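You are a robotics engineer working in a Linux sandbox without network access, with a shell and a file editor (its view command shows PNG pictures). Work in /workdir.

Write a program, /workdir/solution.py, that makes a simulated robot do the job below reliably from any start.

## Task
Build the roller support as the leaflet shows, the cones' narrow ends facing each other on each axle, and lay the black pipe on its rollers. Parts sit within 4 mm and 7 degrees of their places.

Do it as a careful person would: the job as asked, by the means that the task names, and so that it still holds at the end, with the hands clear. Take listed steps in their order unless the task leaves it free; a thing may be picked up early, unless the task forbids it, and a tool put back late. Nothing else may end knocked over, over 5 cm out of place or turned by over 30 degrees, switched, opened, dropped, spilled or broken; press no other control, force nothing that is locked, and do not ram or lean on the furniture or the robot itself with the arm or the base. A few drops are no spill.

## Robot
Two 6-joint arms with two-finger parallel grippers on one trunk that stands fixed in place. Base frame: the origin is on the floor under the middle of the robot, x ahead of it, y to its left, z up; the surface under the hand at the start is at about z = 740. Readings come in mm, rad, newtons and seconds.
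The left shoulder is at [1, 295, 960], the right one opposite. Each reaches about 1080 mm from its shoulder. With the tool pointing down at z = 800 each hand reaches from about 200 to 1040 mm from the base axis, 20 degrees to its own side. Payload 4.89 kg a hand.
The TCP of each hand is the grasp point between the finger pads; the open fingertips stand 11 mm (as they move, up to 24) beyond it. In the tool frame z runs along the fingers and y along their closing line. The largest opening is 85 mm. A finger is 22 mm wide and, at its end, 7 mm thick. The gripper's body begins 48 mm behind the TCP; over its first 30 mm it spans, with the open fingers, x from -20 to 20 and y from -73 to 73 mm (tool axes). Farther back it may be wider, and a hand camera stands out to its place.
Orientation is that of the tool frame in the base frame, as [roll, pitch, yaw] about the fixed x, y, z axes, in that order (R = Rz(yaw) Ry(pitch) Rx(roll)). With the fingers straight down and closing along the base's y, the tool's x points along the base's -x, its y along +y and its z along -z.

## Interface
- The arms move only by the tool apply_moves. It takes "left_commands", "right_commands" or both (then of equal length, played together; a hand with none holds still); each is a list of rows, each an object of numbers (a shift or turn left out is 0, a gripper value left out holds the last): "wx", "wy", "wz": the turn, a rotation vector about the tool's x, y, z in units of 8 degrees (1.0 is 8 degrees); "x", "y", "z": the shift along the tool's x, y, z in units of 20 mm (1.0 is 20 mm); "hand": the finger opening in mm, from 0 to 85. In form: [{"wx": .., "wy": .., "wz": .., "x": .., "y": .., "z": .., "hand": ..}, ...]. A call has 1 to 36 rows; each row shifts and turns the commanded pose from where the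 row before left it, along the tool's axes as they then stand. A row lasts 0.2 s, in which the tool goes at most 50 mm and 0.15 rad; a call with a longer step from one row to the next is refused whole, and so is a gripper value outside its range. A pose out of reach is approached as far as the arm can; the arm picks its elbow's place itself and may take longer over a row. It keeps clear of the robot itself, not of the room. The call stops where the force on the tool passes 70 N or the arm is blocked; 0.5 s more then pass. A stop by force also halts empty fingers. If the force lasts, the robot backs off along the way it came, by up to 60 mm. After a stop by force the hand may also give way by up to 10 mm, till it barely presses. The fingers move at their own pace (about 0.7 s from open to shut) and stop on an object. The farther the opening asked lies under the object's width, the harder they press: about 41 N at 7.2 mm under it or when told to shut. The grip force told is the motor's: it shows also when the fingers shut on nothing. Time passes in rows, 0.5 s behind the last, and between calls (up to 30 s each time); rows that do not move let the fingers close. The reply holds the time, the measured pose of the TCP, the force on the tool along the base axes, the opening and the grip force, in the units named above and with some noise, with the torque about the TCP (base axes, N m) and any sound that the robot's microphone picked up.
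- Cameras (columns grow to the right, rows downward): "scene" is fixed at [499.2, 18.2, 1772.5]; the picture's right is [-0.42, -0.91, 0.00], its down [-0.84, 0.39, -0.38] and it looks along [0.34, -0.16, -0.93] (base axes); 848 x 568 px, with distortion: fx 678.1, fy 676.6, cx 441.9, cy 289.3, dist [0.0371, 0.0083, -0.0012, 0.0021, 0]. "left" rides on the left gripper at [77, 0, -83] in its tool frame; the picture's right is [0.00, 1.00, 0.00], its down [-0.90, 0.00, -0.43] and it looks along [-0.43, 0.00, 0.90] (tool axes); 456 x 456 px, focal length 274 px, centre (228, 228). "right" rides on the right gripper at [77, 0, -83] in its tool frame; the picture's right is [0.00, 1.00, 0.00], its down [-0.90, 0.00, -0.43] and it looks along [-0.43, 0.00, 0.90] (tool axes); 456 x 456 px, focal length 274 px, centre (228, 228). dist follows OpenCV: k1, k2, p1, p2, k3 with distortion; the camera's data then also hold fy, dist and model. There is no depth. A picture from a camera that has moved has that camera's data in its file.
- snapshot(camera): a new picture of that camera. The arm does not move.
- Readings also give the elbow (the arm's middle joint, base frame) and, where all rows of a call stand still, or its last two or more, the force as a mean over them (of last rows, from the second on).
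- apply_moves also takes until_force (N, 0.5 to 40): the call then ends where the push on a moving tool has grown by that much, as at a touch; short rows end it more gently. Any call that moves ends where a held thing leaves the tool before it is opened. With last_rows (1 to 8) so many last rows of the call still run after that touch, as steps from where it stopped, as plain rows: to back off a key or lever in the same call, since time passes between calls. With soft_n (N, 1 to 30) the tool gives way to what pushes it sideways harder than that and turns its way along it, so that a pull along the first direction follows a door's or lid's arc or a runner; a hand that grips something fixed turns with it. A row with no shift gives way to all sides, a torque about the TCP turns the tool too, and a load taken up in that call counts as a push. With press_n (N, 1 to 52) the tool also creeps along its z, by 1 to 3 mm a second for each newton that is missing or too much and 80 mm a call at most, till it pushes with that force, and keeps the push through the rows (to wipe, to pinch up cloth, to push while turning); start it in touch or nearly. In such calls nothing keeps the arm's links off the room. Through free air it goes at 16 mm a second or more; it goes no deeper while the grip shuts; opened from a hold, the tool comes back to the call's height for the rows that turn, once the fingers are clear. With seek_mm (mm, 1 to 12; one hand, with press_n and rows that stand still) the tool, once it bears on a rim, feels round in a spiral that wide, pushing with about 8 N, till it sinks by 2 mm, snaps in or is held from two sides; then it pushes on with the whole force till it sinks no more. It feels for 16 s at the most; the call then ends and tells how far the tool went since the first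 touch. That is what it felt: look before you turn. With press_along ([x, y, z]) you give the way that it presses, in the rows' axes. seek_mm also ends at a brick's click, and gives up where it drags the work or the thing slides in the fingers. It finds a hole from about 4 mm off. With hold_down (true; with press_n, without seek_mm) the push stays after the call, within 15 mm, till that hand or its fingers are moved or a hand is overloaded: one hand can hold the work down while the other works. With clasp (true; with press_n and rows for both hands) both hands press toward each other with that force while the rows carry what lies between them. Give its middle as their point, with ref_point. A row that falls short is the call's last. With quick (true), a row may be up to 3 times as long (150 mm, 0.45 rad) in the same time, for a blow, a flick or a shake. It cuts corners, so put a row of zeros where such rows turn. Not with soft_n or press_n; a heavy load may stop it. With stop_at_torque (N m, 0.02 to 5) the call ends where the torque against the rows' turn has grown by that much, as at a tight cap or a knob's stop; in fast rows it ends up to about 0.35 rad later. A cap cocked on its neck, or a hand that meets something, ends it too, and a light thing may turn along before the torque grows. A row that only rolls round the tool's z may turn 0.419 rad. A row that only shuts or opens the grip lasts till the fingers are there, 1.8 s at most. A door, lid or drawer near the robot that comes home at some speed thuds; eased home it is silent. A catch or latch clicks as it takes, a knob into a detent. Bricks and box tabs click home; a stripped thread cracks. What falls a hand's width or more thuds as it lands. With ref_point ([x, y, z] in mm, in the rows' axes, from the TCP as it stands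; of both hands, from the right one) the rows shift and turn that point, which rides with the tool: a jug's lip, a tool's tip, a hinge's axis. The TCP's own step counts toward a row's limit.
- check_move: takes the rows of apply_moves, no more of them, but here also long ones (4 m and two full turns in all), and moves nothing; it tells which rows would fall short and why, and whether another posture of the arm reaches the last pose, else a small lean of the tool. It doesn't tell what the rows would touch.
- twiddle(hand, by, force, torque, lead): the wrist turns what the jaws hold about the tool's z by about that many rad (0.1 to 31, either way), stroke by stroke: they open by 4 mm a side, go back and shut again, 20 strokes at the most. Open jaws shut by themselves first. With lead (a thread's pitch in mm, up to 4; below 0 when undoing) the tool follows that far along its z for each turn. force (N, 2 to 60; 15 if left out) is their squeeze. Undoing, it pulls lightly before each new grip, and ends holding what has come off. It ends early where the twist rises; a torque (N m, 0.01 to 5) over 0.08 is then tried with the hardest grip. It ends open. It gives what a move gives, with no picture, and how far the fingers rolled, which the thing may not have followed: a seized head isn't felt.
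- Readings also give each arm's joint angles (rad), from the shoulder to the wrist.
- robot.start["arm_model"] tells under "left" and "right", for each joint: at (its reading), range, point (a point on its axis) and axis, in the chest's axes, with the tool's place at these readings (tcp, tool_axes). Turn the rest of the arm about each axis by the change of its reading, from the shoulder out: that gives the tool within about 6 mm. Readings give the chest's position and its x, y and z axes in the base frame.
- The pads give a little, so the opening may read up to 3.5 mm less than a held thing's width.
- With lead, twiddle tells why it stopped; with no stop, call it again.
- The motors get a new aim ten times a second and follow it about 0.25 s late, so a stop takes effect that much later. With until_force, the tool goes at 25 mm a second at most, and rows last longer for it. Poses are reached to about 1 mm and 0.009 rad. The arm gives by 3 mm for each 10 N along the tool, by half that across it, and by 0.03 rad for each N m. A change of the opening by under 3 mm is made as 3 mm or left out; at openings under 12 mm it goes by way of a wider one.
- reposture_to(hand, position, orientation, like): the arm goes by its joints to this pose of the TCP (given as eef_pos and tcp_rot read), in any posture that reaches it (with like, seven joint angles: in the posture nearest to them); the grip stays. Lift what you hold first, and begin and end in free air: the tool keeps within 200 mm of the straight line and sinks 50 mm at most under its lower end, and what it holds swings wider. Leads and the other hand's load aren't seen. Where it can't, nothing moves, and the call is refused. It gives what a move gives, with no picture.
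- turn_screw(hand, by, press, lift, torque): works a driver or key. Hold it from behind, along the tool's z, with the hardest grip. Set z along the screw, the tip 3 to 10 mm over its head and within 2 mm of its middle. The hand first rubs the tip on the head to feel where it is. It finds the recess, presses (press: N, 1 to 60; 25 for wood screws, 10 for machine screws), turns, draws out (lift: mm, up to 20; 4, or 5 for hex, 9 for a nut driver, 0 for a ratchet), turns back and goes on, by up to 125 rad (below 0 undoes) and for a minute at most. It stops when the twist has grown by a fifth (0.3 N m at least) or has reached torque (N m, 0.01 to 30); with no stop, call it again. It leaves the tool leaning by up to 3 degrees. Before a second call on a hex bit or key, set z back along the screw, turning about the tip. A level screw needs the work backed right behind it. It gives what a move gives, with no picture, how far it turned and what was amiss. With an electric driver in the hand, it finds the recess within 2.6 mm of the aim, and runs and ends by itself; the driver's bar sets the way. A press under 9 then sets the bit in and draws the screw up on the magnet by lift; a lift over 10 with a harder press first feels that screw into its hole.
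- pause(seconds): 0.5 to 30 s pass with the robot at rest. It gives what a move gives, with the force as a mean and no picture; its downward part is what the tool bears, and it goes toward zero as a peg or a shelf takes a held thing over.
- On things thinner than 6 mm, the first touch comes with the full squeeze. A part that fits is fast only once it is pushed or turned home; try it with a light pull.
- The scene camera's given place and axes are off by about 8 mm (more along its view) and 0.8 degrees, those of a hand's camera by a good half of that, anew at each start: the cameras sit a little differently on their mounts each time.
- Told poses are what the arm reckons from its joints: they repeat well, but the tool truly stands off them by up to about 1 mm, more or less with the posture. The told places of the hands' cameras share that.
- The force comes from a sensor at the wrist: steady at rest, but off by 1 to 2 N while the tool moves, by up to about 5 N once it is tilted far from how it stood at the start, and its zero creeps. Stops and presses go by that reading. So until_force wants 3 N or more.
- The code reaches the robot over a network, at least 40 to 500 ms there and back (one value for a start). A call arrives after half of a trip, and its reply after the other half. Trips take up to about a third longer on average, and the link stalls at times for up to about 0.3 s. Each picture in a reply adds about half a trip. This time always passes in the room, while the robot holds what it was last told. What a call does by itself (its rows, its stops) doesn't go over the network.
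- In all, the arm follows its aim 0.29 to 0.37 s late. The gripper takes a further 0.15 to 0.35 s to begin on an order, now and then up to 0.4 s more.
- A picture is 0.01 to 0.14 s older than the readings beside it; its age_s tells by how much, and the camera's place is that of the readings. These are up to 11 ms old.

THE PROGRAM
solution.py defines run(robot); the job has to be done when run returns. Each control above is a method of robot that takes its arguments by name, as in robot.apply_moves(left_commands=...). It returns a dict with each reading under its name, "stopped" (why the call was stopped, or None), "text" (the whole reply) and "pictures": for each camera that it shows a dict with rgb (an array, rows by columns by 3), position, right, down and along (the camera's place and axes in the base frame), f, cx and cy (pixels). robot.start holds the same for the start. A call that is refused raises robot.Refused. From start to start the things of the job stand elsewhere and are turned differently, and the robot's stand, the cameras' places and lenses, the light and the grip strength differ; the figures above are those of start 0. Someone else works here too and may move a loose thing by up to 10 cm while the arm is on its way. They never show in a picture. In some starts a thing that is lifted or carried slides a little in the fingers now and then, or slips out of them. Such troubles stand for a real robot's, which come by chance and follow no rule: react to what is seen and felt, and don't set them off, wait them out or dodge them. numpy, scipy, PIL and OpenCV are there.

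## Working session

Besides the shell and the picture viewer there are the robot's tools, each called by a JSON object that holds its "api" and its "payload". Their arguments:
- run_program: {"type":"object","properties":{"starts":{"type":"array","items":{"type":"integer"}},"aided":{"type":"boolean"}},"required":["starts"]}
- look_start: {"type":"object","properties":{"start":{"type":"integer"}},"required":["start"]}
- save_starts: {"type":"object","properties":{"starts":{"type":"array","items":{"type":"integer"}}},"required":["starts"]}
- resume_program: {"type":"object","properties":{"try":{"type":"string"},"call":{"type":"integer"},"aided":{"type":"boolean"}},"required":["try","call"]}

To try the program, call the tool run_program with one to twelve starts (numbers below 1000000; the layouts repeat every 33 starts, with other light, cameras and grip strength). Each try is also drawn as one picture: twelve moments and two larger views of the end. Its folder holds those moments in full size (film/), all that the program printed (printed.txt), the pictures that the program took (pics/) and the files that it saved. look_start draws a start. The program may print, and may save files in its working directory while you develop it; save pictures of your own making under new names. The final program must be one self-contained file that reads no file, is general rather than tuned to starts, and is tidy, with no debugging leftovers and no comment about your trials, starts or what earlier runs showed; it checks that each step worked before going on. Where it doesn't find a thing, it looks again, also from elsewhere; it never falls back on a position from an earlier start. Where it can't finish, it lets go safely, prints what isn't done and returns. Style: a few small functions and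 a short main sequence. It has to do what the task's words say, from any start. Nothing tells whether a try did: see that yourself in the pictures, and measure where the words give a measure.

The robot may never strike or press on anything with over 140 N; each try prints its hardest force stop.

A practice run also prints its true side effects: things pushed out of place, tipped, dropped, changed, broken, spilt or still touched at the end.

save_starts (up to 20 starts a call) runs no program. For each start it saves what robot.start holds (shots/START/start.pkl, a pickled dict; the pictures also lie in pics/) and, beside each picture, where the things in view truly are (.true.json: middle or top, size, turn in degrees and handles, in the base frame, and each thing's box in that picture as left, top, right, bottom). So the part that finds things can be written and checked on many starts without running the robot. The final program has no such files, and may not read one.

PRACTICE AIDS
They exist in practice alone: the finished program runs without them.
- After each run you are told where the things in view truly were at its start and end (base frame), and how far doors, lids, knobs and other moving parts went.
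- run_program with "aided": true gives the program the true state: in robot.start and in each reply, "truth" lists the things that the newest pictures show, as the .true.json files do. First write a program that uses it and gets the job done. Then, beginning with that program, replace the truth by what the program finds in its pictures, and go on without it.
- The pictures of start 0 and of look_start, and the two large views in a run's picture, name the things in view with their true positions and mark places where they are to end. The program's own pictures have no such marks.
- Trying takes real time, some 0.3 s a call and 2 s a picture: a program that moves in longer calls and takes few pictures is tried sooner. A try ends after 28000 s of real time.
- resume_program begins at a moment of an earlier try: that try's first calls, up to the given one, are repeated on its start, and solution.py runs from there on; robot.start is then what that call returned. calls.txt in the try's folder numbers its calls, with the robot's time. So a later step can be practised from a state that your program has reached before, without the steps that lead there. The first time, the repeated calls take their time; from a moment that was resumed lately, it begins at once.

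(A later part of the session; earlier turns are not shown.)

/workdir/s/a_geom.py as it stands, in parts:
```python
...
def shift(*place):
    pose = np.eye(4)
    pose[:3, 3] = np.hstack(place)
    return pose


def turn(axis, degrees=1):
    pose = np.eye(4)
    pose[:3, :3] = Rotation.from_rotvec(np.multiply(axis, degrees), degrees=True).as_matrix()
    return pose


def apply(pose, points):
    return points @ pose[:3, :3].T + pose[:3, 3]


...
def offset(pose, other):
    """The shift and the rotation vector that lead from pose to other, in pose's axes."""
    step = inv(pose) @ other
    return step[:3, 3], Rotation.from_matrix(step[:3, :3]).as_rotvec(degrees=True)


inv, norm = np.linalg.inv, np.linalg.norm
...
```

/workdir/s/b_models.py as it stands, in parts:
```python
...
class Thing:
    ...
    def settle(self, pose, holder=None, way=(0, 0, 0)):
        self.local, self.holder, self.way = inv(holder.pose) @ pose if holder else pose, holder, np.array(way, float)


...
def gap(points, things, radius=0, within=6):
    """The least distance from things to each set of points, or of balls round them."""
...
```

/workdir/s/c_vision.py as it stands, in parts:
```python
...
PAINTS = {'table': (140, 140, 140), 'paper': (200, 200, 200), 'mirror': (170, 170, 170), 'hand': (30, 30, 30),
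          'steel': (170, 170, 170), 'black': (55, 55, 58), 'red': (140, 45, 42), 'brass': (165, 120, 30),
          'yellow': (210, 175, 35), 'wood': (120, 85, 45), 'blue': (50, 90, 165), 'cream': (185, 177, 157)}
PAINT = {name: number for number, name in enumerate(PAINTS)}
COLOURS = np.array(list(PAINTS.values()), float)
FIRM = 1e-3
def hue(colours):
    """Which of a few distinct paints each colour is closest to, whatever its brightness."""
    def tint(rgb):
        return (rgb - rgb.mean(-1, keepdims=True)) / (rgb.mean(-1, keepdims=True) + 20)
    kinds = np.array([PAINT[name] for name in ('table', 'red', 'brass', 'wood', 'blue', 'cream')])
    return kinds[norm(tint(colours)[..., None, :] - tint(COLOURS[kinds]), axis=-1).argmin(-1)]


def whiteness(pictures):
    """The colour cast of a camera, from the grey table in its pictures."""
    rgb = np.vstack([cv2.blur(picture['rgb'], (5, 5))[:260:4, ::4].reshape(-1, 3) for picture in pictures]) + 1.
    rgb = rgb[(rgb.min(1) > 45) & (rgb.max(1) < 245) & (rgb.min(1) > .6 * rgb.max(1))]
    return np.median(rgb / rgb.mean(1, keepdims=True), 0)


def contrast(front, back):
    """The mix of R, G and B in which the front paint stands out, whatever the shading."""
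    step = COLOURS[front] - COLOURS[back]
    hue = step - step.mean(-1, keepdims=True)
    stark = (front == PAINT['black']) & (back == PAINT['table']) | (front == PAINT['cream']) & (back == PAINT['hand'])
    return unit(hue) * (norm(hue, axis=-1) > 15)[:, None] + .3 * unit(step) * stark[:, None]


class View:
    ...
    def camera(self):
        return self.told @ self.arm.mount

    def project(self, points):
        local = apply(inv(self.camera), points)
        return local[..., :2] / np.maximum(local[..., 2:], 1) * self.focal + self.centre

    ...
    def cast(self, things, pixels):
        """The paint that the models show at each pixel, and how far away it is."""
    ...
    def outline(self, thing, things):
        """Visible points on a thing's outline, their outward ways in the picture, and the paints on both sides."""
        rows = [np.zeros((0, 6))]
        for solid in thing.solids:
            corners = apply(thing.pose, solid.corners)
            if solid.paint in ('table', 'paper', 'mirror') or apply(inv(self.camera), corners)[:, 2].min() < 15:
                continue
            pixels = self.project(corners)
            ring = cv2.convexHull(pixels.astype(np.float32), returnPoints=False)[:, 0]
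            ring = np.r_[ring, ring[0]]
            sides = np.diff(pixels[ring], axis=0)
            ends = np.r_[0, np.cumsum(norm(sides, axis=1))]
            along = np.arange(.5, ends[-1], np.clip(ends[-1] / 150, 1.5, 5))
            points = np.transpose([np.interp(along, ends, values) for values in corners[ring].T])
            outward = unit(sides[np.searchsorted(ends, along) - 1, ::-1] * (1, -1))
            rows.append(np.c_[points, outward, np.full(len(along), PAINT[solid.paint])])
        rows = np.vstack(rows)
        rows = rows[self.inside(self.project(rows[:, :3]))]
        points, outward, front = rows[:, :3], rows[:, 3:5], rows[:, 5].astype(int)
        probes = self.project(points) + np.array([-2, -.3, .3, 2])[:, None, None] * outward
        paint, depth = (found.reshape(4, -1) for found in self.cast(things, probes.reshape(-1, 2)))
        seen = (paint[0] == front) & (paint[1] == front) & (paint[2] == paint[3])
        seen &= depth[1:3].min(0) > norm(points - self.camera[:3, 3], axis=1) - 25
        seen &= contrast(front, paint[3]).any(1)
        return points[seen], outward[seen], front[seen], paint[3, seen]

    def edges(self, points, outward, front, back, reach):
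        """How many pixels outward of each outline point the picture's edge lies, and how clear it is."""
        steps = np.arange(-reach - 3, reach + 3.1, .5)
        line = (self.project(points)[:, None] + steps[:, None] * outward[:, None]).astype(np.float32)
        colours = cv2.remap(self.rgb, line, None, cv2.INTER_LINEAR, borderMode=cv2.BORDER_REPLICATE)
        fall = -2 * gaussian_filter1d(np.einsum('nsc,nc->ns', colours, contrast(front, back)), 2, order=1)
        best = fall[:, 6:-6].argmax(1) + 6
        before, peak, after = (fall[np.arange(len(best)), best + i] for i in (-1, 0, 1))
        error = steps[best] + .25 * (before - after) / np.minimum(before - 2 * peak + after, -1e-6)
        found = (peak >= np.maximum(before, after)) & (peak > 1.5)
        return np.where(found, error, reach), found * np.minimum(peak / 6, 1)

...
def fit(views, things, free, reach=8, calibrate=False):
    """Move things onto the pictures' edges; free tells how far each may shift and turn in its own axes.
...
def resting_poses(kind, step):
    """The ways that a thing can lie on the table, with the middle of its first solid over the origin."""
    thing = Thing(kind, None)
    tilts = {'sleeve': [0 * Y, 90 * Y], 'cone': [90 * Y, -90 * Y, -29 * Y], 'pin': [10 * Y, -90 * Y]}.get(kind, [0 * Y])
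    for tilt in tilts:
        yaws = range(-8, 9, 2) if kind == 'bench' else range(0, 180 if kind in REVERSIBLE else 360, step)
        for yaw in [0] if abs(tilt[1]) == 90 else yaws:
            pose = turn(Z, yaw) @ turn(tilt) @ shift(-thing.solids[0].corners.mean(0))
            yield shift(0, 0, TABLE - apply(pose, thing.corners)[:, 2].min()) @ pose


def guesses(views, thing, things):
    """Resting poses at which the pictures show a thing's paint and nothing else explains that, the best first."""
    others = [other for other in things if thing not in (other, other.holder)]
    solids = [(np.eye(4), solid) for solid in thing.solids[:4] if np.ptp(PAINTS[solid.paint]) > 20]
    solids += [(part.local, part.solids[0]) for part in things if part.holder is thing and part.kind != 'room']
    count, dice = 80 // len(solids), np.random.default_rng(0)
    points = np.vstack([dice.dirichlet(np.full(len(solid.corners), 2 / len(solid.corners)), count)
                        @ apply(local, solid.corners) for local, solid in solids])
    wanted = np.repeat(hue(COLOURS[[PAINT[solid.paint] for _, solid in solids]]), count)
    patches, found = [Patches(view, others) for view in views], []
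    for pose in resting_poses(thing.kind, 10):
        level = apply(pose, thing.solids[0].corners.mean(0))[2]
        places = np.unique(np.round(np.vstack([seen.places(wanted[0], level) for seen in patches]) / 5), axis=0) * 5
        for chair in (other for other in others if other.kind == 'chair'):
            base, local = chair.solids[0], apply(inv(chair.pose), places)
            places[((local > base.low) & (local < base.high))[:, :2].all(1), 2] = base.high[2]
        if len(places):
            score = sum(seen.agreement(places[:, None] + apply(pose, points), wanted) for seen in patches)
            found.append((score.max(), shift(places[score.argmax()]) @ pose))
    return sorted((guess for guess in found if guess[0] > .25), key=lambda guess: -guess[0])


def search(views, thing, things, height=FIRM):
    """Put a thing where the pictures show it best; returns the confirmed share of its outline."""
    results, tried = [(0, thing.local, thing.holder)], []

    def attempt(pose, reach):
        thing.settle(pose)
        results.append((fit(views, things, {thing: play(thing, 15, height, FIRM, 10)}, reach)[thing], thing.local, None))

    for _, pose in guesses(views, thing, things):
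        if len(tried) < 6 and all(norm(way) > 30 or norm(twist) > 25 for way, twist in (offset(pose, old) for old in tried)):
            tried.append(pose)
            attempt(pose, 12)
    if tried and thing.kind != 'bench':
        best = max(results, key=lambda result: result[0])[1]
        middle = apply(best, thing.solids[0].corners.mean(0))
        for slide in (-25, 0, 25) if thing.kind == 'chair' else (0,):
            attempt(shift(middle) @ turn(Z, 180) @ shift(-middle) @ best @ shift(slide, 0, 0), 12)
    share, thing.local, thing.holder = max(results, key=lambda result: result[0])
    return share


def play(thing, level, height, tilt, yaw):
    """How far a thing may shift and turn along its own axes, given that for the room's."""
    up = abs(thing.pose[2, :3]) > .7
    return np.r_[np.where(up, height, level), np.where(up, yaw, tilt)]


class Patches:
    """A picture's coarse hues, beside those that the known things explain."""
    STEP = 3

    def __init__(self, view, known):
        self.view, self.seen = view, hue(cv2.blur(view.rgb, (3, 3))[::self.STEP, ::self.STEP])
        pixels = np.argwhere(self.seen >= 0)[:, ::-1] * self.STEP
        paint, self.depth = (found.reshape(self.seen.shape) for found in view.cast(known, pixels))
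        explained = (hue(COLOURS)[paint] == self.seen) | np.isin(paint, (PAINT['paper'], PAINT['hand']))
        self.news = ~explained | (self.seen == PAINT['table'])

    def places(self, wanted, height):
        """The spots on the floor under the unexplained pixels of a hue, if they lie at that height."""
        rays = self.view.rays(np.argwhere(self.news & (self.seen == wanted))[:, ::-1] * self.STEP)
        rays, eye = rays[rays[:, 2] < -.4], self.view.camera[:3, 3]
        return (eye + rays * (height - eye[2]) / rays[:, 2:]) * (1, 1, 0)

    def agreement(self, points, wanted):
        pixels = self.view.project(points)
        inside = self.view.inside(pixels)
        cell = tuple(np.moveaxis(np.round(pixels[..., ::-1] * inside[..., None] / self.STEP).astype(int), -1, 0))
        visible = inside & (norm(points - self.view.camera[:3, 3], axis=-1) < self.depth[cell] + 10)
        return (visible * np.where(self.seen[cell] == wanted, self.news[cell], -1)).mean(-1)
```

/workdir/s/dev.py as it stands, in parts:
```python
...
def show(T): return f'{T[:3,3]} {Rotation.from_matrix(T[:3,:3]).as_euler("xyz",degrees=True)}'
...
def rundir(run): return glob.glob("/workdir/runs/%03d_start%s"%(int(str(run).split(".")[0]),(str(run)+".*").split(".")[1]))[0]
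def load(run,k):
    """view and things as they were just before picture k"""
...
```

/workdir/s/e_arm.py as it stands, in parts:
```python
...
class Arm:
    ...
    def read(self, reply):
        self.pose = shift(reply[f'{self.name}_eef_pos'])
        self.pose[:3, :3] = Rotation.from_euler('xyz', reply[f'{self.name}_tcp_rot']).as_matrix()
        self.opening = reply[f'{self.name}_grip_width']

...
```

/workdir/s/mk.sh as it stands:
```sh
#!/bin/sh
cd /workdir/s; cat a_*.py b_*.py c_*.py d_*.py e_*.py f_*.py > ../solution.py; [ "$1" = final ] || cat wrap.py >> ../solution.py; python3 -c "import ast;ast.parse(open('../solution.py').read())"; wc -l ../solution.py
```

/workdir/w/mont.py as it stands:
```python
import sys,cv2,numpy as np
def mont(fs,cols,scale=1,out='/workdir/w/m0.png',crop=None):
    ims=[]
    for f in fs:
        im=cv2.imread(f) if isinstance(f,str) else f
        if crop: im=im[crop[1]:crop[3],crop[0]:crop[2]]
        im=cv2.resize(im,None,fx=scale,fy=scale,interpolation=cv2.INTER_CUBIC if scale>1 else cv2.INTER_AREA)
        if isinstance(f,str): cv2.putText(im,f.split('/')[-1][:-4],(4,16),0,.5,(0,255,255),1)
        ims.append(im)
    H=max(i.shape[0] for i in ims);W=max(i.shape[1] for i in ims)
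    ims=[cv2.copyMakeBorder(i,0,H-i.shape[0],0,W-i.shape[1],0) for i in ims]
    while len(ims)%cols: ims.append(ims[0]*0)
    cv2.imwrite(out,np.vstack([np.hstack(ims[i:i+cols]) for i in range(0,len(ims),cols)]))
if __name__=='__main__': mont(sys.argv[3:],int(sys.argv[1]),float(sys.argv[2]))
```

View /workdir/w/m0.png

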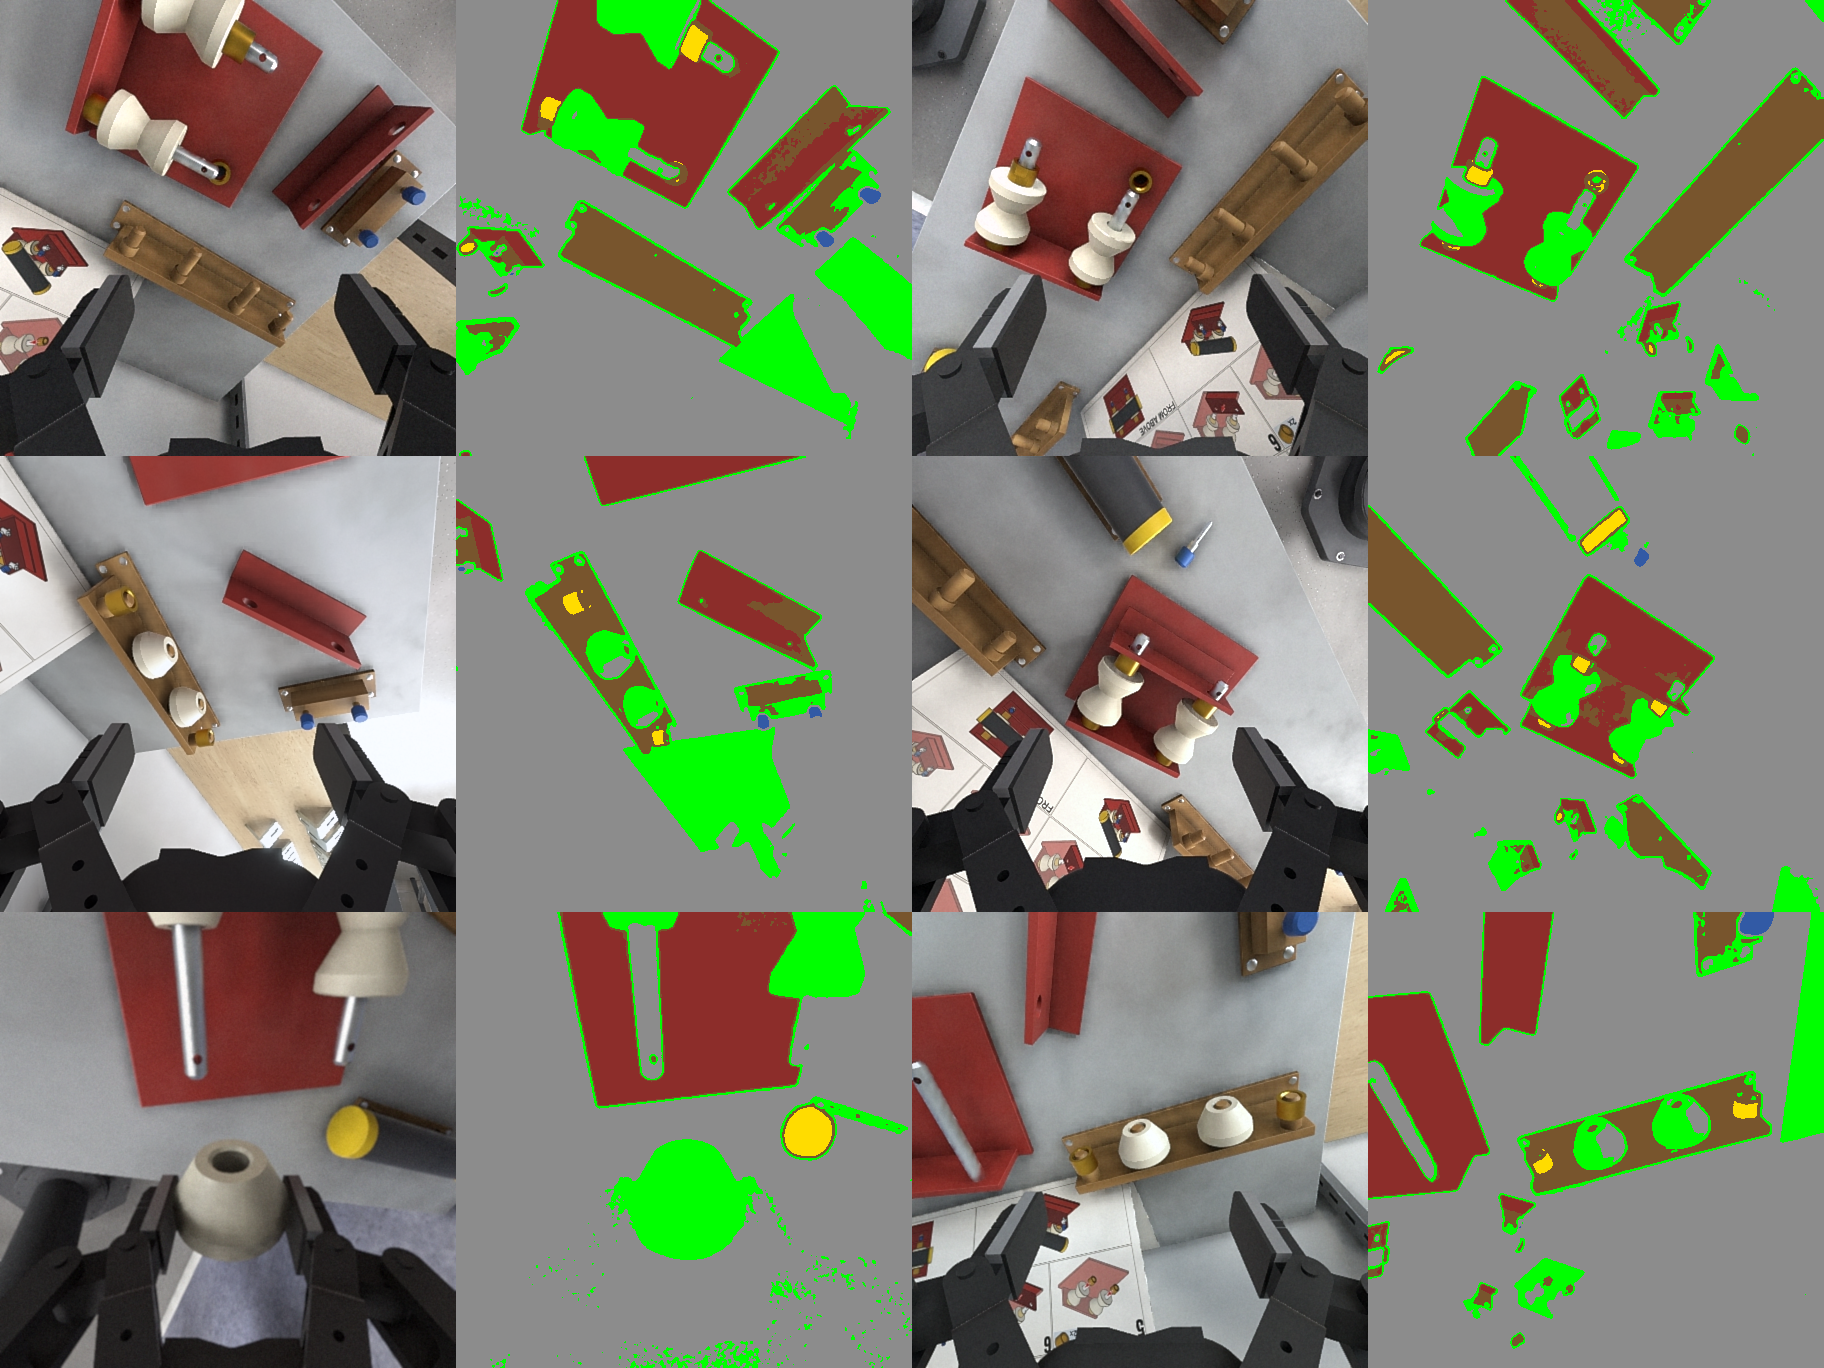

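```bash
cd /workdir; cat > s/t9.py <<'EOF'
exec(open('/workdir/s/dev.py').read())
D={n:[] for n in PAINTS}
for run in sys.argv[1:]:
    n=len(glob.glob(rundir(run)+'/v_*.pkl'))
    for k in range(3,n,2):
        v,T=load(run,k)
        if v.arm.opening<80 or (6<=k<=8): continue
        px=np.argwhere(np.ones((152,152)))[:,::-1]*3;p=v.cast(T,px)[0].reshape(152,152).astype(np.uint8)
        ok=cv2.erode(p,np.ones((3,3)))==cv2.dilate(p,np.ones((3,3)));c=cv2.blur(v.rgb,(3,3))[::3,::3]
        grey=np.median(c[p==0][:,1])
        for nme,i in PAINT.items():
            x=c[ok&(p==i)];D[nme].append(np.c_[x,np.full(len(x),grey)][::max(1,len(x)//300)])
for n in D:
    x=np.vstack(D[n])
    if not len(x): continue
    r,g,b,gr=x.T;full=np.ptp(x[:,:3],axis=1)/(x[:,:3].max(1)+10);y=(g-b)/np.maximum(r-b,1);q=lambda a:np.percentile(a,(2,10,50,90,98))
    print(f'{n:7s}','full',q(full),'yel',q(y),'bright',q(x[:,:3].max(1)/gr),'r-b',q((r-b)/gr))
pickle.dump(D,open('/workdir/w/paints.pkl','wb'))
EOF
python3 s/t9.py 17.0 17.1 17.2 17.3
```

```text
table   full [0.   0.01 0.02 0.04 0.05] yel [-4.68 -3.01 -0.75  0.77  1.44] bright [0.53 0.77 1.02 1.21 1.34] r-b [-0.05 -0.04 -0.01  0.02  0.04]
paper   full [0.   0.01 0.05 0.28 0.56] yel [-18.59 -11.63   0.46   0.63   0.88] bright [0.31 0.56 1.21 1.67 1.86] r-b [-0.16 -0.09  0.05  0.36  0.52]
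hand    full [0.   0.01 0.03 0.07 0.21] yel [-7.89 -2.31 -0.58  0.49  0.79] bright [0.12 0.2  0.34 0.9  1.44] r-b [-0.07 -0.02 -0.    0.02  0.18]
steel   full [0.01 0.01 0.03 0.15 0.56] yel [-11.29  -7.33  -1.59   0.44   1.45] bright [0.73 0.89 1.12 1.42 1.76] r-b [-0.11 -0.07 -0.02  0.13  0.47]
black   full [0.01 0.02 0.06 0.1  0.12] yel [-7.08 -5.81 -3.35 -0.69  0.35] bright [0.27 0.33 0.45 0.53 0.62] r-b [-0.07 -0.06 -0.03 -0.    0.01]
red     full [0.34 0.49 0.57 0.62 0.64] yel [0.01 0.03 0.05 0.07 0.08] bright [0.42 0.6  0.88 1.07 1.21] r-b [0.21 0.33 0.53 0.64 0.7 ]
brass   full [0.01 0.4  0.7  0.73 0.78] yel [-2.15  0.34  0.66  0.69  0.7 ] bright [0.62 0.74 0.92 1.22 1.33] r-b [-0.03  0.29  0.68  0.87  0.96]
yellow  full [0.39 0.64 0.72 0.75 0.76] yel [0.75 0.8  0.83 0.93 1.02] bright [0.84 1.11 1.51 1.7  1.84] r-b [0.37 0.86 1.1  1.23 1.37]
wood    full [0.12 0.41 0.47 0.5  0.52] yel [0.44 0.49 0.52 0.54 0.56] bright [0.33 0.51 0.74 0.99 1.15] r-b [0.1  0.25 0.37 0.49 0.56]
blue    full [0.07 0.31 0.6  0.64 0.64] yel [-76.69 -75.14 -52.05 -26.11   0.02] bright [0.45 0.54 0.83 1.12 1.37] r-b [-0.66 -0.64 -0.48 -0.22  0.16]
cream   full [0.02 0.06 0.12 0.17 0.3 ] yel [-3.05  0.56  0.68  0.81  1.36] bright [0.7  0.95 1.45 1.89 2.03] r-b [-0.01  0.11  0.18  0.22  0.25]
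```

```bash
cd /workdir/s; python3 - <<'EOF'
def sub(f,a,b,n=1):
    s=open(f).read(); assert s.count(a)>=1,(f,a); open(f,'w').write(s.replace(a,b) if n==0 else s.replace(a,b,n))
s=open('c_vision.py').read()
a=s.index('def hue');b=s.index('def whiteness')
s=s[:a]+'''def hue(colours, grey=140):
    """Which of a few distinct paints each colour shows, beside a table as bright as grey."""
    r, g, b = np.moveaxis(colours, -1, 0)
    light, yellow = colours.max(-1) / grey, (g - b) / np.maximum(r - b, 1)
    full = np.ptp(colours, axis=-1) / (colours.max(-1) + 10)
    tests = {'hand': light < .3, 'blue': (full > .3) & (b > r), 'red': (full > .3) & (yellow < .27), 'brass': full > .6,
             'wood': full > .3, 'cream': (light > 1.5) | (light > .9) & (r - b > .08 * grey) & (yellow > .4)}
    return np.select(list(tests.values()), [PAINT[name] for name in tests], PAINT['table'])


'''+s[b:]
a=s.index('class Patches')
s=s[:a]+'''class Patches:
    """A picture's coarse hues, beside those that the known things explain."""
    STEP = 3

    def __init__(self, view, known):
        colours = cv2.blur(view.rgb, (3, 3))[::self.STEP, ::self.STEP]
        pixels = np.argwhere(colours[..., 0] >= 0)[:, ::-1] * self.STEP
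        paint, self.depth = (found.reshape(colours.shape[:2]) for found in view.cast(known, pixels))
        self.view, self.seen = view, hue(colours, np.median(colours[paint == PAINT['table']]))
        expected = hue(COLOURS)[paint]
        self.news = (expected != self.seen) & (paint != PAINT['paper']) & (self.seen != PAINT['hand'])
        self.news &= (expected != PAINT['brass']) | (self.seen != PAINT['wood'])

    def fits(self, wanted, cell=...):
        """Whether pixels show a hue that nothing else explains; brass in the shade looks like wood."""
        seen = self.seen[cell]
        return self.news[cell] & ((seen == wanted) | (seen == PAINT['wood']) & (wanted == PAINT['brass']))

    def places(self, wanted, height):
        """The spots on the floor under such pixels, if they lie at that height."""
        rays = self.view.rays(np.argwhere(self.fits(wanted))[:, ::-1] * self.STEP)
        rays, eye = rays[rays[:, 2] < -.4], self.view.camera[:3, 3]
        return (eye + rays * (height - eye[2]) / rays[:, 2:]) * (1, 1, 0)

    def agreement(self, points, wanted):
        pixels = self.view.project(points)
        inside = self.view.inside(pixels)
        cell = tuple(np.moveaxis(np.round(pixels[..., ::-1] * inside[..., None] / self.STEP).astype(int), -1, 0))
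        visible = inside & (norm(points - self.view.camera[:3, 3], axis=-1) < self.depth[cell] + 10)
        wrong = (self.seen[cell] != wanted) & (self.seen[cell] != PAINT['hand'])
        return (visible * np.where(self.fits(wanted, cell), 1, -.7 * wrong)).mean(-1)


'''
open('c_vision.py','w').write(s)
sub('c_vision.py',"""    stark = (front == PAINT['black']) & (back == PAINT['table']) | (front == PAINT['cream']) & (back == PAINT['hand'])
""","""    stark = (front == PAINT['black']) & (back == PAINT['table']) | (front == PAINT['cream']) & (back == PAINT['hand'])
    stark |= front == PAINT['mirror']
""")
sub('c_vision.py',"""if solid.paint in ('table', 'paper', 'mirror') or""","""if solid.paint in ('table', 'paper') or""")
sub('c_vision.py',"""        best = fall[:, 6:-6]""","""        fall = np.where((front == PAINT['mirror'])[:, None], abs(fall), fall)
        best = fall[:, 6:-6]""")
sub('c_vision.py',"'pin': [10 * Y, -90 * Y]","'pin': [0 * Y, -90 * Y]")
sub('c_vision.py',"if np.ptp(PAINTS[solid.paint]) > 20]","if np.ptp(PAINTS[solid.paint]) > 20]")
EOF
cat > t8.py <<'EOF'
exec(open('/workdir/s/dev.py').read())
for run in ('15','17.1','17.2','17.3'):
    v,T=load(run,3);V=[]
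    for k in range(3):
        w,_=load(run,k);w.arm=v.arm;w.rgb=(w.d['pic']['rgb']/v.arm.white).astype(np.float32);V.append(w)
    t0=time.time()
    print(search(V,T[-2],T[:-1]),show(T[-2].pose),search(V,T[-1],T),show(T[-1].pose),time.time()-t0)
    w,U=load(run,0);w.rgb=(w.d['pic']['rgb']/v.arm.white).astype(np.float32);print('   ',search([w],U[0],U,5),show(U[0].pose))
for run,ks in (('17.1',(39,40)),('17.1',(41,42)),('17.0',(53,54))):
    V=[load(run,k)[0] for k in ks];T=load(run,ks[0])[1];t=[t for t in T if t.kind in('sleeve','pin') and (t.holder is None or t.kind=='pin' and t.holder.kind=='chair')][0]
    print([round(g[0],2) for g in guesses(V,t,T)][:5],search(V,t,T),show(t.pose),[(x['centre'],x['yaw'],x['tilt']) for x in V[0].d['truth'] if t.kind in x['name'] and x['centre'][2]<770])
EOF
python3 t8.py
```

```text
0.8155737704918032 [ 864.24 -153.85  740.  ] [ 0.   -0.   21.61] 0.9659863945578231 [743.42 108.8  785.  ] [ -0.    -0.   -53.64] 4.005487680435181
    0.6382978723404256 [ 903.27 -139.92  733.18] [-0.   -0.    0.47]
0.9104938271604939 [748.44 -47.86 740.  ] [ -0.     0.   -83.51] 0.9568965517241379 [705.31 188.95 785.  ] [  0.     0.   174.06] 4.184782028198242
    0.6900269541778976 [ 897.29 -140.33  737.08] [-0.   -0.    0.71]
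0.9515828677839852 [ 781.53 -211.57  740.  ] [  0.     0.   -98.62] 0.9726027397260274 [791.35  71.01 785.  ] [  0.     0.   134.97] 3.551814317703247
    0.8703241895261845 [ 949.73 -194.33  730.32] [-0.   -0.   -0.08]
0.8282290279627164 [ 862.87 -162.04  740.  ] [ -0.     0.   -11.87] 0.8833922261484098 [703.37  40.63 785.  ] [ -0.     0.   -31.38] 3.8622500896453857
    0.846820809248555 [ 894.76 -183.48  751.27] [-0.   -0.   -0.06]
[np.float64(1.03), np.float64(1.01), np.float64(0.96), np.float64(0.94), np.float64(0.94)] 0.5876288659793815 [789.46  79.46 759.  ] [ 0.07 90.    0.  ] [([789.0, 80.0, 759.0], -161.0, 0)]
[np.float64(0.37), np.float64(0.36), np.float64(0.36), np.float64(0.35), np.float64(0.34)] 0.5454545454545454 [ 701.58 -339.01  749.  ] [-0.36 90.    0.  ] [([789.0, 80.0, 759.0], -161.0, 0)]
[np.float64(1.85), np.float64(1.74), np.float64(1.74), np.float64(1.7), np.float64(1.7)] 0.42857142857142855 [ 695.98 -274.4   764.5 ] [  0.02 -90.     0.  ] [([681.0, -279.0, 748.0], -75.0, 90)]<sys>:0: UserWarning: Gimbal lock detected. Setting third angle to zero since it is not possible to uniquely determine all angles.
```

```bash
cd /workdir/s; python3 - <<'EOF'
s=open('c_vision.py').read()
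a=s.index('def search');b=s.index('def play(')
s=s[:a]+'''def search(views, thing, things, height=FIRM):
    """Put a thing where the pictures show it best; returns the confirmed share of its outline."""
    others = [other for other in things if thing not in (other, other.holder)]
    results, tried = [(0, thing.local, thing.holder)], []

    def attempt(pose):
        thing.settle(pose)
        share = fit(views, things, {thing: play(thing, 15, height, FIRM, 10)}, 12)[thing]
        if gap(apply(thing.pose, thing.corners), others) > -4:
            results.append((share, thing.local, None))

    for pose in guesses(views, thing, others, things):
        apart = (norm(way) > 30 or norm(twist) > 25 for way, twist in (offset(pose, old) for old in tried))
        if len(tried) < (6 if thing.kind in ('bench', 'chair') else 14) and all(apart):
            tried.append(pose)
            attempt(pose)
    if len(results) > 1 and thing.kind == 'chair':
        best = max(results, key=lambda result: result[0])[1]
        for x in (-175, -150, -125):
            attempt(best @ shift(x, 0, 0) @ turn(Z, 180))
    share, thing.local, thing.holder = max(results, key=lambda result: result[0])
    return share


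'''+s[b:]
s=s.replace('''def guesses(views, thing, things):''','''def guesses(views, thing, others, things):''').replace('''    others = [other for other in things if thing not in (other, other.holder)]
    solids = [(np''','''    solids = [(np''')
s=s.replace("return sorted((guess for guess in found if guess[0] > .25), key=lambda guess: -guess[0])","return [pose for score, pose in sorted(found, key=lambda guess: -guess[0]) if score > .25]")
open('c_vision.py','w').write(s)
EOF
sed -i 's/print(\[round(g\[0\],2) for g in guesses(V,t,T)\]\[:5\],/print(/' t8.py; python3 t8.py 2>/dev/null; ./mk.sh
```

```text
0.8155737704918032 [ 864.24 -153.85  740.  ] [ 0.   -0.   21.61] 0.9659863945578231 [743.42 108.8  785.  ] [ -0.    -0.   -53.64] 3.863981246948242
    0.6382978723404256 [ 903.27 -139.92  733.18] [-0.   -0.    0.47]
0.9104938271604939 [748.44 -47.86 740.  ] [  0.     0.   -83.51] 0.9568965517241379 [705.31 188.95 785.  ] [  0.     0.   174.06] 4.2860448360443115
    0.6900269541778976 [ 897.29 -140.33  737.08] [-0.   -0.    0.71]
0.9515828677839852 [ 781.53 -211.57  740.  ] [  0.     0.   -98.62] 0.9726027397260274 [791.35  71.01 785.  ] [  0.     0.   134.97] 4.020062208175659
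    0.8703241895261845 [ 949.73 -194.33  730.32] [-0.   -0.   -0.08]
0.8282290279627164 [ 862.87 -162.04  740.  ] [ -0.     0.   -11.87] 0.8833922261484098 [703.37  40.63 785.  ] [ -0.     0.   -31.38] 4.032730340957642
    0.846820809248555 [ 894.76 -183.48  751.27] [-0.   -0.   -0.06]
0.5876288659793815 [789.46  79.46 759.  ] [ 0.07 90.    0.  ] [([789.0, 80.0, 759.0], -161.0, 0)]
0.40384615384615385 [791.01  87.69 762.  ] [-0.    0.   66.24] [([789.0, 80.0, 759.0], -161.0, 0)]
0.7395833333333334 [ 680.59 -279.3   748.  ] [  -0.     -0.   -165.95] [([681.0, -279.0, 748.0], -75.0, 90)]
1040 ../solution.py
```

{"api": "run_program", "payload": {"starts": [0,1,2,3,4,5], "aided": true}}

```text
start 0: the program ran to its end; ended at 682 s after 269 calls; force stops 0; side effects: none; picture: runs/018_start0/film.png
truly, at the start (base frame, mm): roller chair middle [796.0, -180.0, 774.0], turned -68.0 degrees; spacer sleeve middle [888.0, 247.0, 794.0], turned -90.0 degrees; cone roller middle [881.0, 185.0, 794.0], turned -90.0 degrees; cone roller middle [881.0, 105.0, 794.0], turned -90.0 degrees; spacer sleeve middle [888.0, 43.0, 794.0], turned -90.0 degrees; linch pin middle [690.0, 250.0, 774.0], turned -90.0 degrees; spacer sleeve middle [888.0, -323.0, 794.0], turned -90.0 degrees; cone roller middle [881.0, -385.0, 794.0], turned -90.0 degrees; cone roller middle [881.0, -465.0, 794.0], turned -90.0 degrees; spacer sleeve middle [888.0, -527.0, 794.0], turned -90.0 degrees; linch pin middle [750.0, 250.0, 774.0], turned -90.0 degrees; front cheek middle [755.0, 119.0, 769.0], turned 126.0 degrees; heating pipe middle [716.0, -410.0, 770.0], turned -180.0 degrees
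truly, at the end (base frame, mm): roller chair middle [796.0, -180.0, 774.0], turned -68.0 degrees; spacer sleeve middle [765.0, -138.0, 794.0], turned -68.0 degrees; cone roller middle [788.0, -129.0, 794.0], turned 112.0 degrees; cone roller middle [825.0, -222.0, 794.0], turned 112.0 degrees; spacer sleeve middle [838.0, -109.0, 794.0], turned -68.0 degrees; linch pin middle [782.0, -240.0, 802.0], turned -113.0 degrees; spacer sleeve middle [875.0, -202.0, 794.0], turned -68.0 degrees; cone roller middle [853.0, -211.0, 794.0], turned -68.0 degrees; cone roller middle [816.0, -118.0, 794.0], turned -68.0 degrees; spacer sleeve middle [802.0, -231.0, 794.0], turned -68.0 degrees; linch pin middle [750.0, 250.0, 774.0], turned -90.0 degrees; front cheek middle [760.0, -195.0, 779.0], turned -68.0 degrees; heating pipe middle [716.0, -410.0, 770.0], turned -180.0 degrees
Not done: the pin is lost

start 1: the program ran to its end; ended at 717 s after 276 calls; force stops 0; side effects: none; picture: runs/018_start1/film.png
truly, at the start (base frame, mm): roller chair middle [740.0, 23.0, 774.0], turned -174.0 degrees; spacer sleeve middle [888.0, 247.0, 794.0], turned -90.0 degrees; cone roller middle [881.0, 185.0, 794.0], turned -90.0 degrees; cone roller middle [881.0, 105.0, 794.0], turned -90.0 degrees; spacer sleeve middle [888.0, 43.0, 794.0], turned -90.0 degrees; linch pin middle [690.0, 250.0, 774.0], turned -90.0 degrees; spacer sleeve middle [888.0, -323.0, 794.0], turned -90.0 degrees; cone roller middle [881.0, -385.0, 794.0], turned -90.0 degrees; cone roller middle [881.0, -465.0, 794.0], turned -90.0 degrees; spacer sleeve middle [888.0, -527.0, 794.0], turned -90.0 degrees; linch pin middle [750.0, 250.0, 774.0], turned -90.0 degrees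; front cheek middle [705.0, 172.0, 769.0], turned -6.0 degrees; heating pipe middle [716.0, -410.0, 770.0], turned -180.0 degrees
truly, at the end (base frame, mm): roller chair middle [740.0, 23.0, 774.0], turned -174.0 degrees; spacer sleeve middle [789.0, 41.0, 794.0], turned -174.0 degrees; cone roller middle [791.0, 17.0, 794.0], turned 6.0 degrees; cone roller middle [692.0, 6.0, 794.0], turned 6.0 degrees; spacer sleeve middle [797.0, -36.0, 794.0], turned -174.0 degrees; linch pin middle [688.0, 51.0, 802.0], turned -158.0 degrees; spacer sleeve middle [698.0, -47.0, 794.0], turned 6.0 degrees; cone roller middle [695.0, -23.0, 794.0], turned -174.0 degrees; cone roller middle [794.0, -13.0, 794.0], turned -174.0 degrees; spacer sleeve middle [689.0, 30.0, 794.0], turned -174.0 degrees; linch pin middle [750.0, 250.0, 774.0], turned -90.0 degrees; front cheek middle [736.0, 62.0, 779.0], turned -174.0 degrees; heating pipe middle [716.0, -410.0, 770.0], turned -180.0 degrees
solution.py:1000: RuntimeWarning: invalid value encountered in arccos
  x = min(L, key=lambda x: norm(c - x['centre'])); return f"err{c - x['centre']} tilt{x['tilt']}/{np.degrees(np.arccos(t.pose[2, 0 if t.kind not in ('chair', 'cheek') else 2])):.0f}"
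Not done: the pin is lost

start 2: the program ran to its end; ended at 132 s after 45 calls; force stops 0; side effects: none; picture: runs/018_start2/film.png
truly, at the start (base frame, mm): roller chair middle [791.0, -138.0, 774.0], turned 171.0 degrees; spacer sleeve middle [938.0, 197.0, 794.0], turned -90.0 degrees; cone roller middle [932.0, 135.0, 794.0], turned -90.0 degrees; cone roller middle [932.0, 55.0, 794.0], turned -90.0 degrees; spacer sleeve middle [937.0, -7.0, 794.0], turned -90.0 degrees; linch pin middle [740.0, 200.0, 774.0], turned -90.0 degrees; spacer sleeve middle [937.0, -373.0, 794.0], turned -90.0 degrees; cone roller middle [931.0, -435.0, 794.0], turned -90.0 degrees; cone roller middle [931.0, -515.0, 794.0], turned -90.0 degrees; spacer sleeve middle [937.0, -577.0, 794.0], turned -90.0 degrees; linch pin middle [800.0, 200.0, 774.0], turned -90.0 degrees; front cheek middle [780.0, 61.0, 769.0], turned -45.0 degrees; heating pipe middle [765.0, -460.0, 770.0], turned -180.0 degrees
truly, at the end (base frame, mm): roller chair middle [791.0, -138.0, 774.0], turned 171.0 degrees; spacer sleeve middle [938.0, 197.0, 794.0], turned -90.0 degrees; cone roller middle [932.0, 135.0, 794.0], turned -90.0 degrees; cone roller middle [932.0, 55.0, 794.0], turned -90.0 degrees; spacer sleeve middle [937.0, -7.0, 794.0], turned -90.0 degrees; linch pin middle [740.0, 200.0, 774.0], turned -90.0 degrees; spacer sleeve middle [750.0, -81.0, 759.0], turned 167.0 degrees; cone roller middle [931.0, -435.0, 794.0], turned -90.0 degrees; cone roller middle [931.0, -515.0, 794.0], turned -90.0 degrees; spacer sleeve middle [937.0, -577.0, 794.0], turned -90.0 degrees; linch pin middle [800.0, 200.0, 774.0], turned -90.0 degrees; front cheek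 middle [780.0, 61.0, 769.0], turned -45.0 degrees; heating pipe middle [765.0, -460.0, 770.0], turned -180.0 degrees
Not done: no hand can bring a sleeve

start 3: the program ran to its end; ended at 463 s after 170 calls; force stops 0; side effects: none; picture: runs/018_start3/film.png
truly, at the start (base frame, mm): roller chair middle [790.0, -149.0, 774.0], turned -102.0 degrees; spacer sleeve middle [888.0, 197.0, 794.0], turned -90.0 degrees; cone roller middle [882.0, 135.0, 794.0], turned -90.0 degrees; cone roller middle [882.0, 55.0, 794.0], turned -90.0 degrees; spacer sleeve middle [887.0, -7.0, 794.0], turned -90.0 degrees; linch pin middle [690.0, 200.0, 774.0], turned -90.0 degrees; spacer sleeve middle [887.0, -373.0, 794.0], turned -90.0 degrees; cone roller middle [881.0, -435.0, 794.0], turned -90.0 degrees; cone roller middle [881.0, -515.0, 794.0], turned -90.0 degrees; spacer sleeve middle [887.0, -577.0, 794.0], turned -90.0 degrees; linch pin middle [750.0, 200.0, 774.0], turned -90.0 degrees; front cheek middle [711.0, 51.0, 769.0], turned 148.0 degrees; heating pipe middle [715.0, -460.0, 770.0], turned -180.0 degrees
truly, at the end (base frame, mm): roller chair middle [790.0, -149.0, 774.0], turned -102.0 degrees; spacer sleeve middle [888.0, 197.0, 794.0], turned -90.0 degrees; cone roller middle [882.0, 135.0, 794.0], turned -90.0 degrees; cone roller middle [882.0, 55.0, 794.0], turned -90.0 degrees; spacer sleeve middle [864.0, -114.0, 794.0], turned -102.0 degrees; linch pin middle [690.0, 200.0, 774.0], turned -90.0 degrees; spacer sleeve middle [843.0, -212.0, 794.0], turned -102.0 degrees; cone roller middle [819.0, -207.0, 794.0], turned -102.0 degrees; cone roller middle [708.0, -239.0, 761.0], turned 150.0 degrees; spacer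 sleeve middle [887.0, -577.0, 794.0], turned -90.0 degrees; linch pin middle [750.0, 200.0, 774.0], turned -90.0 degrees; front cheek middle [711.0, 51.0, 769.0], turned 148.0 degrees; heating pipe middle [715.0, -460.0, 770.0], turned -180.0 degrees
Not done: the cone is lost

start 4: the program ran to its end; ended at 408 s after 153 calls; force stops 1, the hardest at 72 N; side effects: rs cone0 is still touched; picture: runs/018_start4/film.png
truly, at the start (base frame, mm): roller chair middle [790.0, -158.0, 774.0], turned 159.0 degrees; spacer sleeve middle [888.0, 247.0, 794.0], turned -90.0 degrees; cone roller middle [882.0, 185.0, 794.0], turned -90.0 degrees; cone roller middle [882.0, 105.0, 794.0], turned -90.0 degrees; spacer sleeve middle [888.0, 43.0, 794.0], turned -90.0 degrees; linch pin middle [690.0, 250.0, 774.0], turned -90.0 degrees; spacer sleeve middle [887.0, -323.0, 794.0], turned -90.0 degrees; cone roller middle [881.0, -385.0, 794.0], turned -90.0 degrees; cone roller middle [881.0, -465.0, 794.0], turned -90.0 degrees; spacer sleeve middle [887.0, -527.0, 794.0], turned -90.0 degrees; linch pin middle [750.0, 250.0, 774.0], turned -90.0 degrees; front cheek middle [732.0, 103.0, 769.0], turned 32.0 degrees; heating pipe middle [715.0, -410.0, 770.0], turned -180.0 degrees
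truly, at the end (base frame, mm): roller chair middle [790.0, -158.0, 774.0], turned 159.0 degrees; spacer sleeve middle [888.0, 247.0, 794.0], turned -90.0 degrees; cone roller middle [842.0, 213.0, 783.0], turned -83.0 degrees; cone roller middle [739.0, -150.0, 794.0], turned -21.0 degrees; spacer sleeve middle [814.0, -236.0, 794.0], turned 159.0 degrees; linch pin middle [690.0, 250.0, 774.0], turned -90.0 degrees; spacer sleeve middle [720.0, -201.0, 794.0], turned 159.0 degrees; cone roller middle [728.0, -178.0, 794.0], turned 159.0 degrees; cone roller middle [822.0, -214.0, 794.0], turned -21.0 degrees; spacer sleeve middle [887.0, -527.0, 794.0], turned -90.0 degrees; linch pin middle [750.0, 250.0, 774.0], turned -90.0 degrees; front cheek middle [732.0, 103.0, 769.0], turned 32.0 degrees; heating pipe middle [715.0, -410.0, 770.0], turned -180.0 degrees; leaflet middle [1047.0, -137.0, 873.0], turned -90.0 degrees
Not done: the arm did not get through

start 5: the program ran to its end; ended at 285 s after 116 calls; force stops 1, the hardest at 74 N; side effects: rs cone2 is still touched; picture: runs/018_start5/film.png
truly, at the start (base frame, mm): roller chair middle [817.0, -172.0, 774.0], turned -97.0 degrees; spacer sleeve middle [888.0, 247.0, 794.0], turned -90.0 degrees; cone roller middle [881.0, 185.0, 794.0], turned -90.0 degrees; cone roller middle [881.0, 105.0, 794.0], turned -90.0 degrees; spacer sleeve middle [888.0, 43.0, 794.0], turned -90.0 degrees; linch pin middle [690.0, 250.0, 774.0], turned -90.0 degrees; spacer sleeve middle [888.0, -323.0, 794.0], turned -90.0 degrees; cone roller middle [881.0, -385.0, 794.0], turned -90.0 degrees; cone roller middle [881.0, -465.0, 794.0], turned -90.0 degrees; spacer sleeve middle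 [888.0, -527.0, 794.0], turned -90.0 degrees; linch pin middle [750.0, 250.0, 774.0], turned -90.0 degrees; front cheek middle [647.0, -41.0, 769.0], turned -96.0 degrees; heating pipe middle [716.0, -410.0, 770.0], turned -180.0 degrees
truly, at the end (base frame, mm): roller chair middle [817.0, -172.0, 774.0], turned -97.0 degrees; spacer sleeve middle [888.0, 247.0, 794.0], turned -90.0 degrees; cone roller middle [881.0, 185.0, 794.0], turned -90.0 degrees; cone roller middle [829.0, 114.0, 796.0], turned -109.0 degrees; spacer sleeve middle [888.0, -131.0, 794.0], turned -97.0 degrees; spacer sleeve middle [875.0, -230.0, 794.0], turned -97.0 degrees; cone roller middle [851.0, -227.0, 794.0], turned -97.0 degrees; cone roller middle [864.0, -128.0, 794.0], turned -97.0 degrees; spacer sleeve middle [888.0, -527.0, 794.0], turned -90.0 degrees; linch pin middle [750.0, 250.0, 774.0], turned -90.0 degrees; front cheek middle [647.0, -41.0, 769.0], turned -96.0 degrees; heating pipe middle [716.0, -410.0, 770.0], turned -180.0 degrees; leaflet middle [1042.0, -140.0, 873.0], turned -90.0 degrees
Not done: the arm did not get through
```

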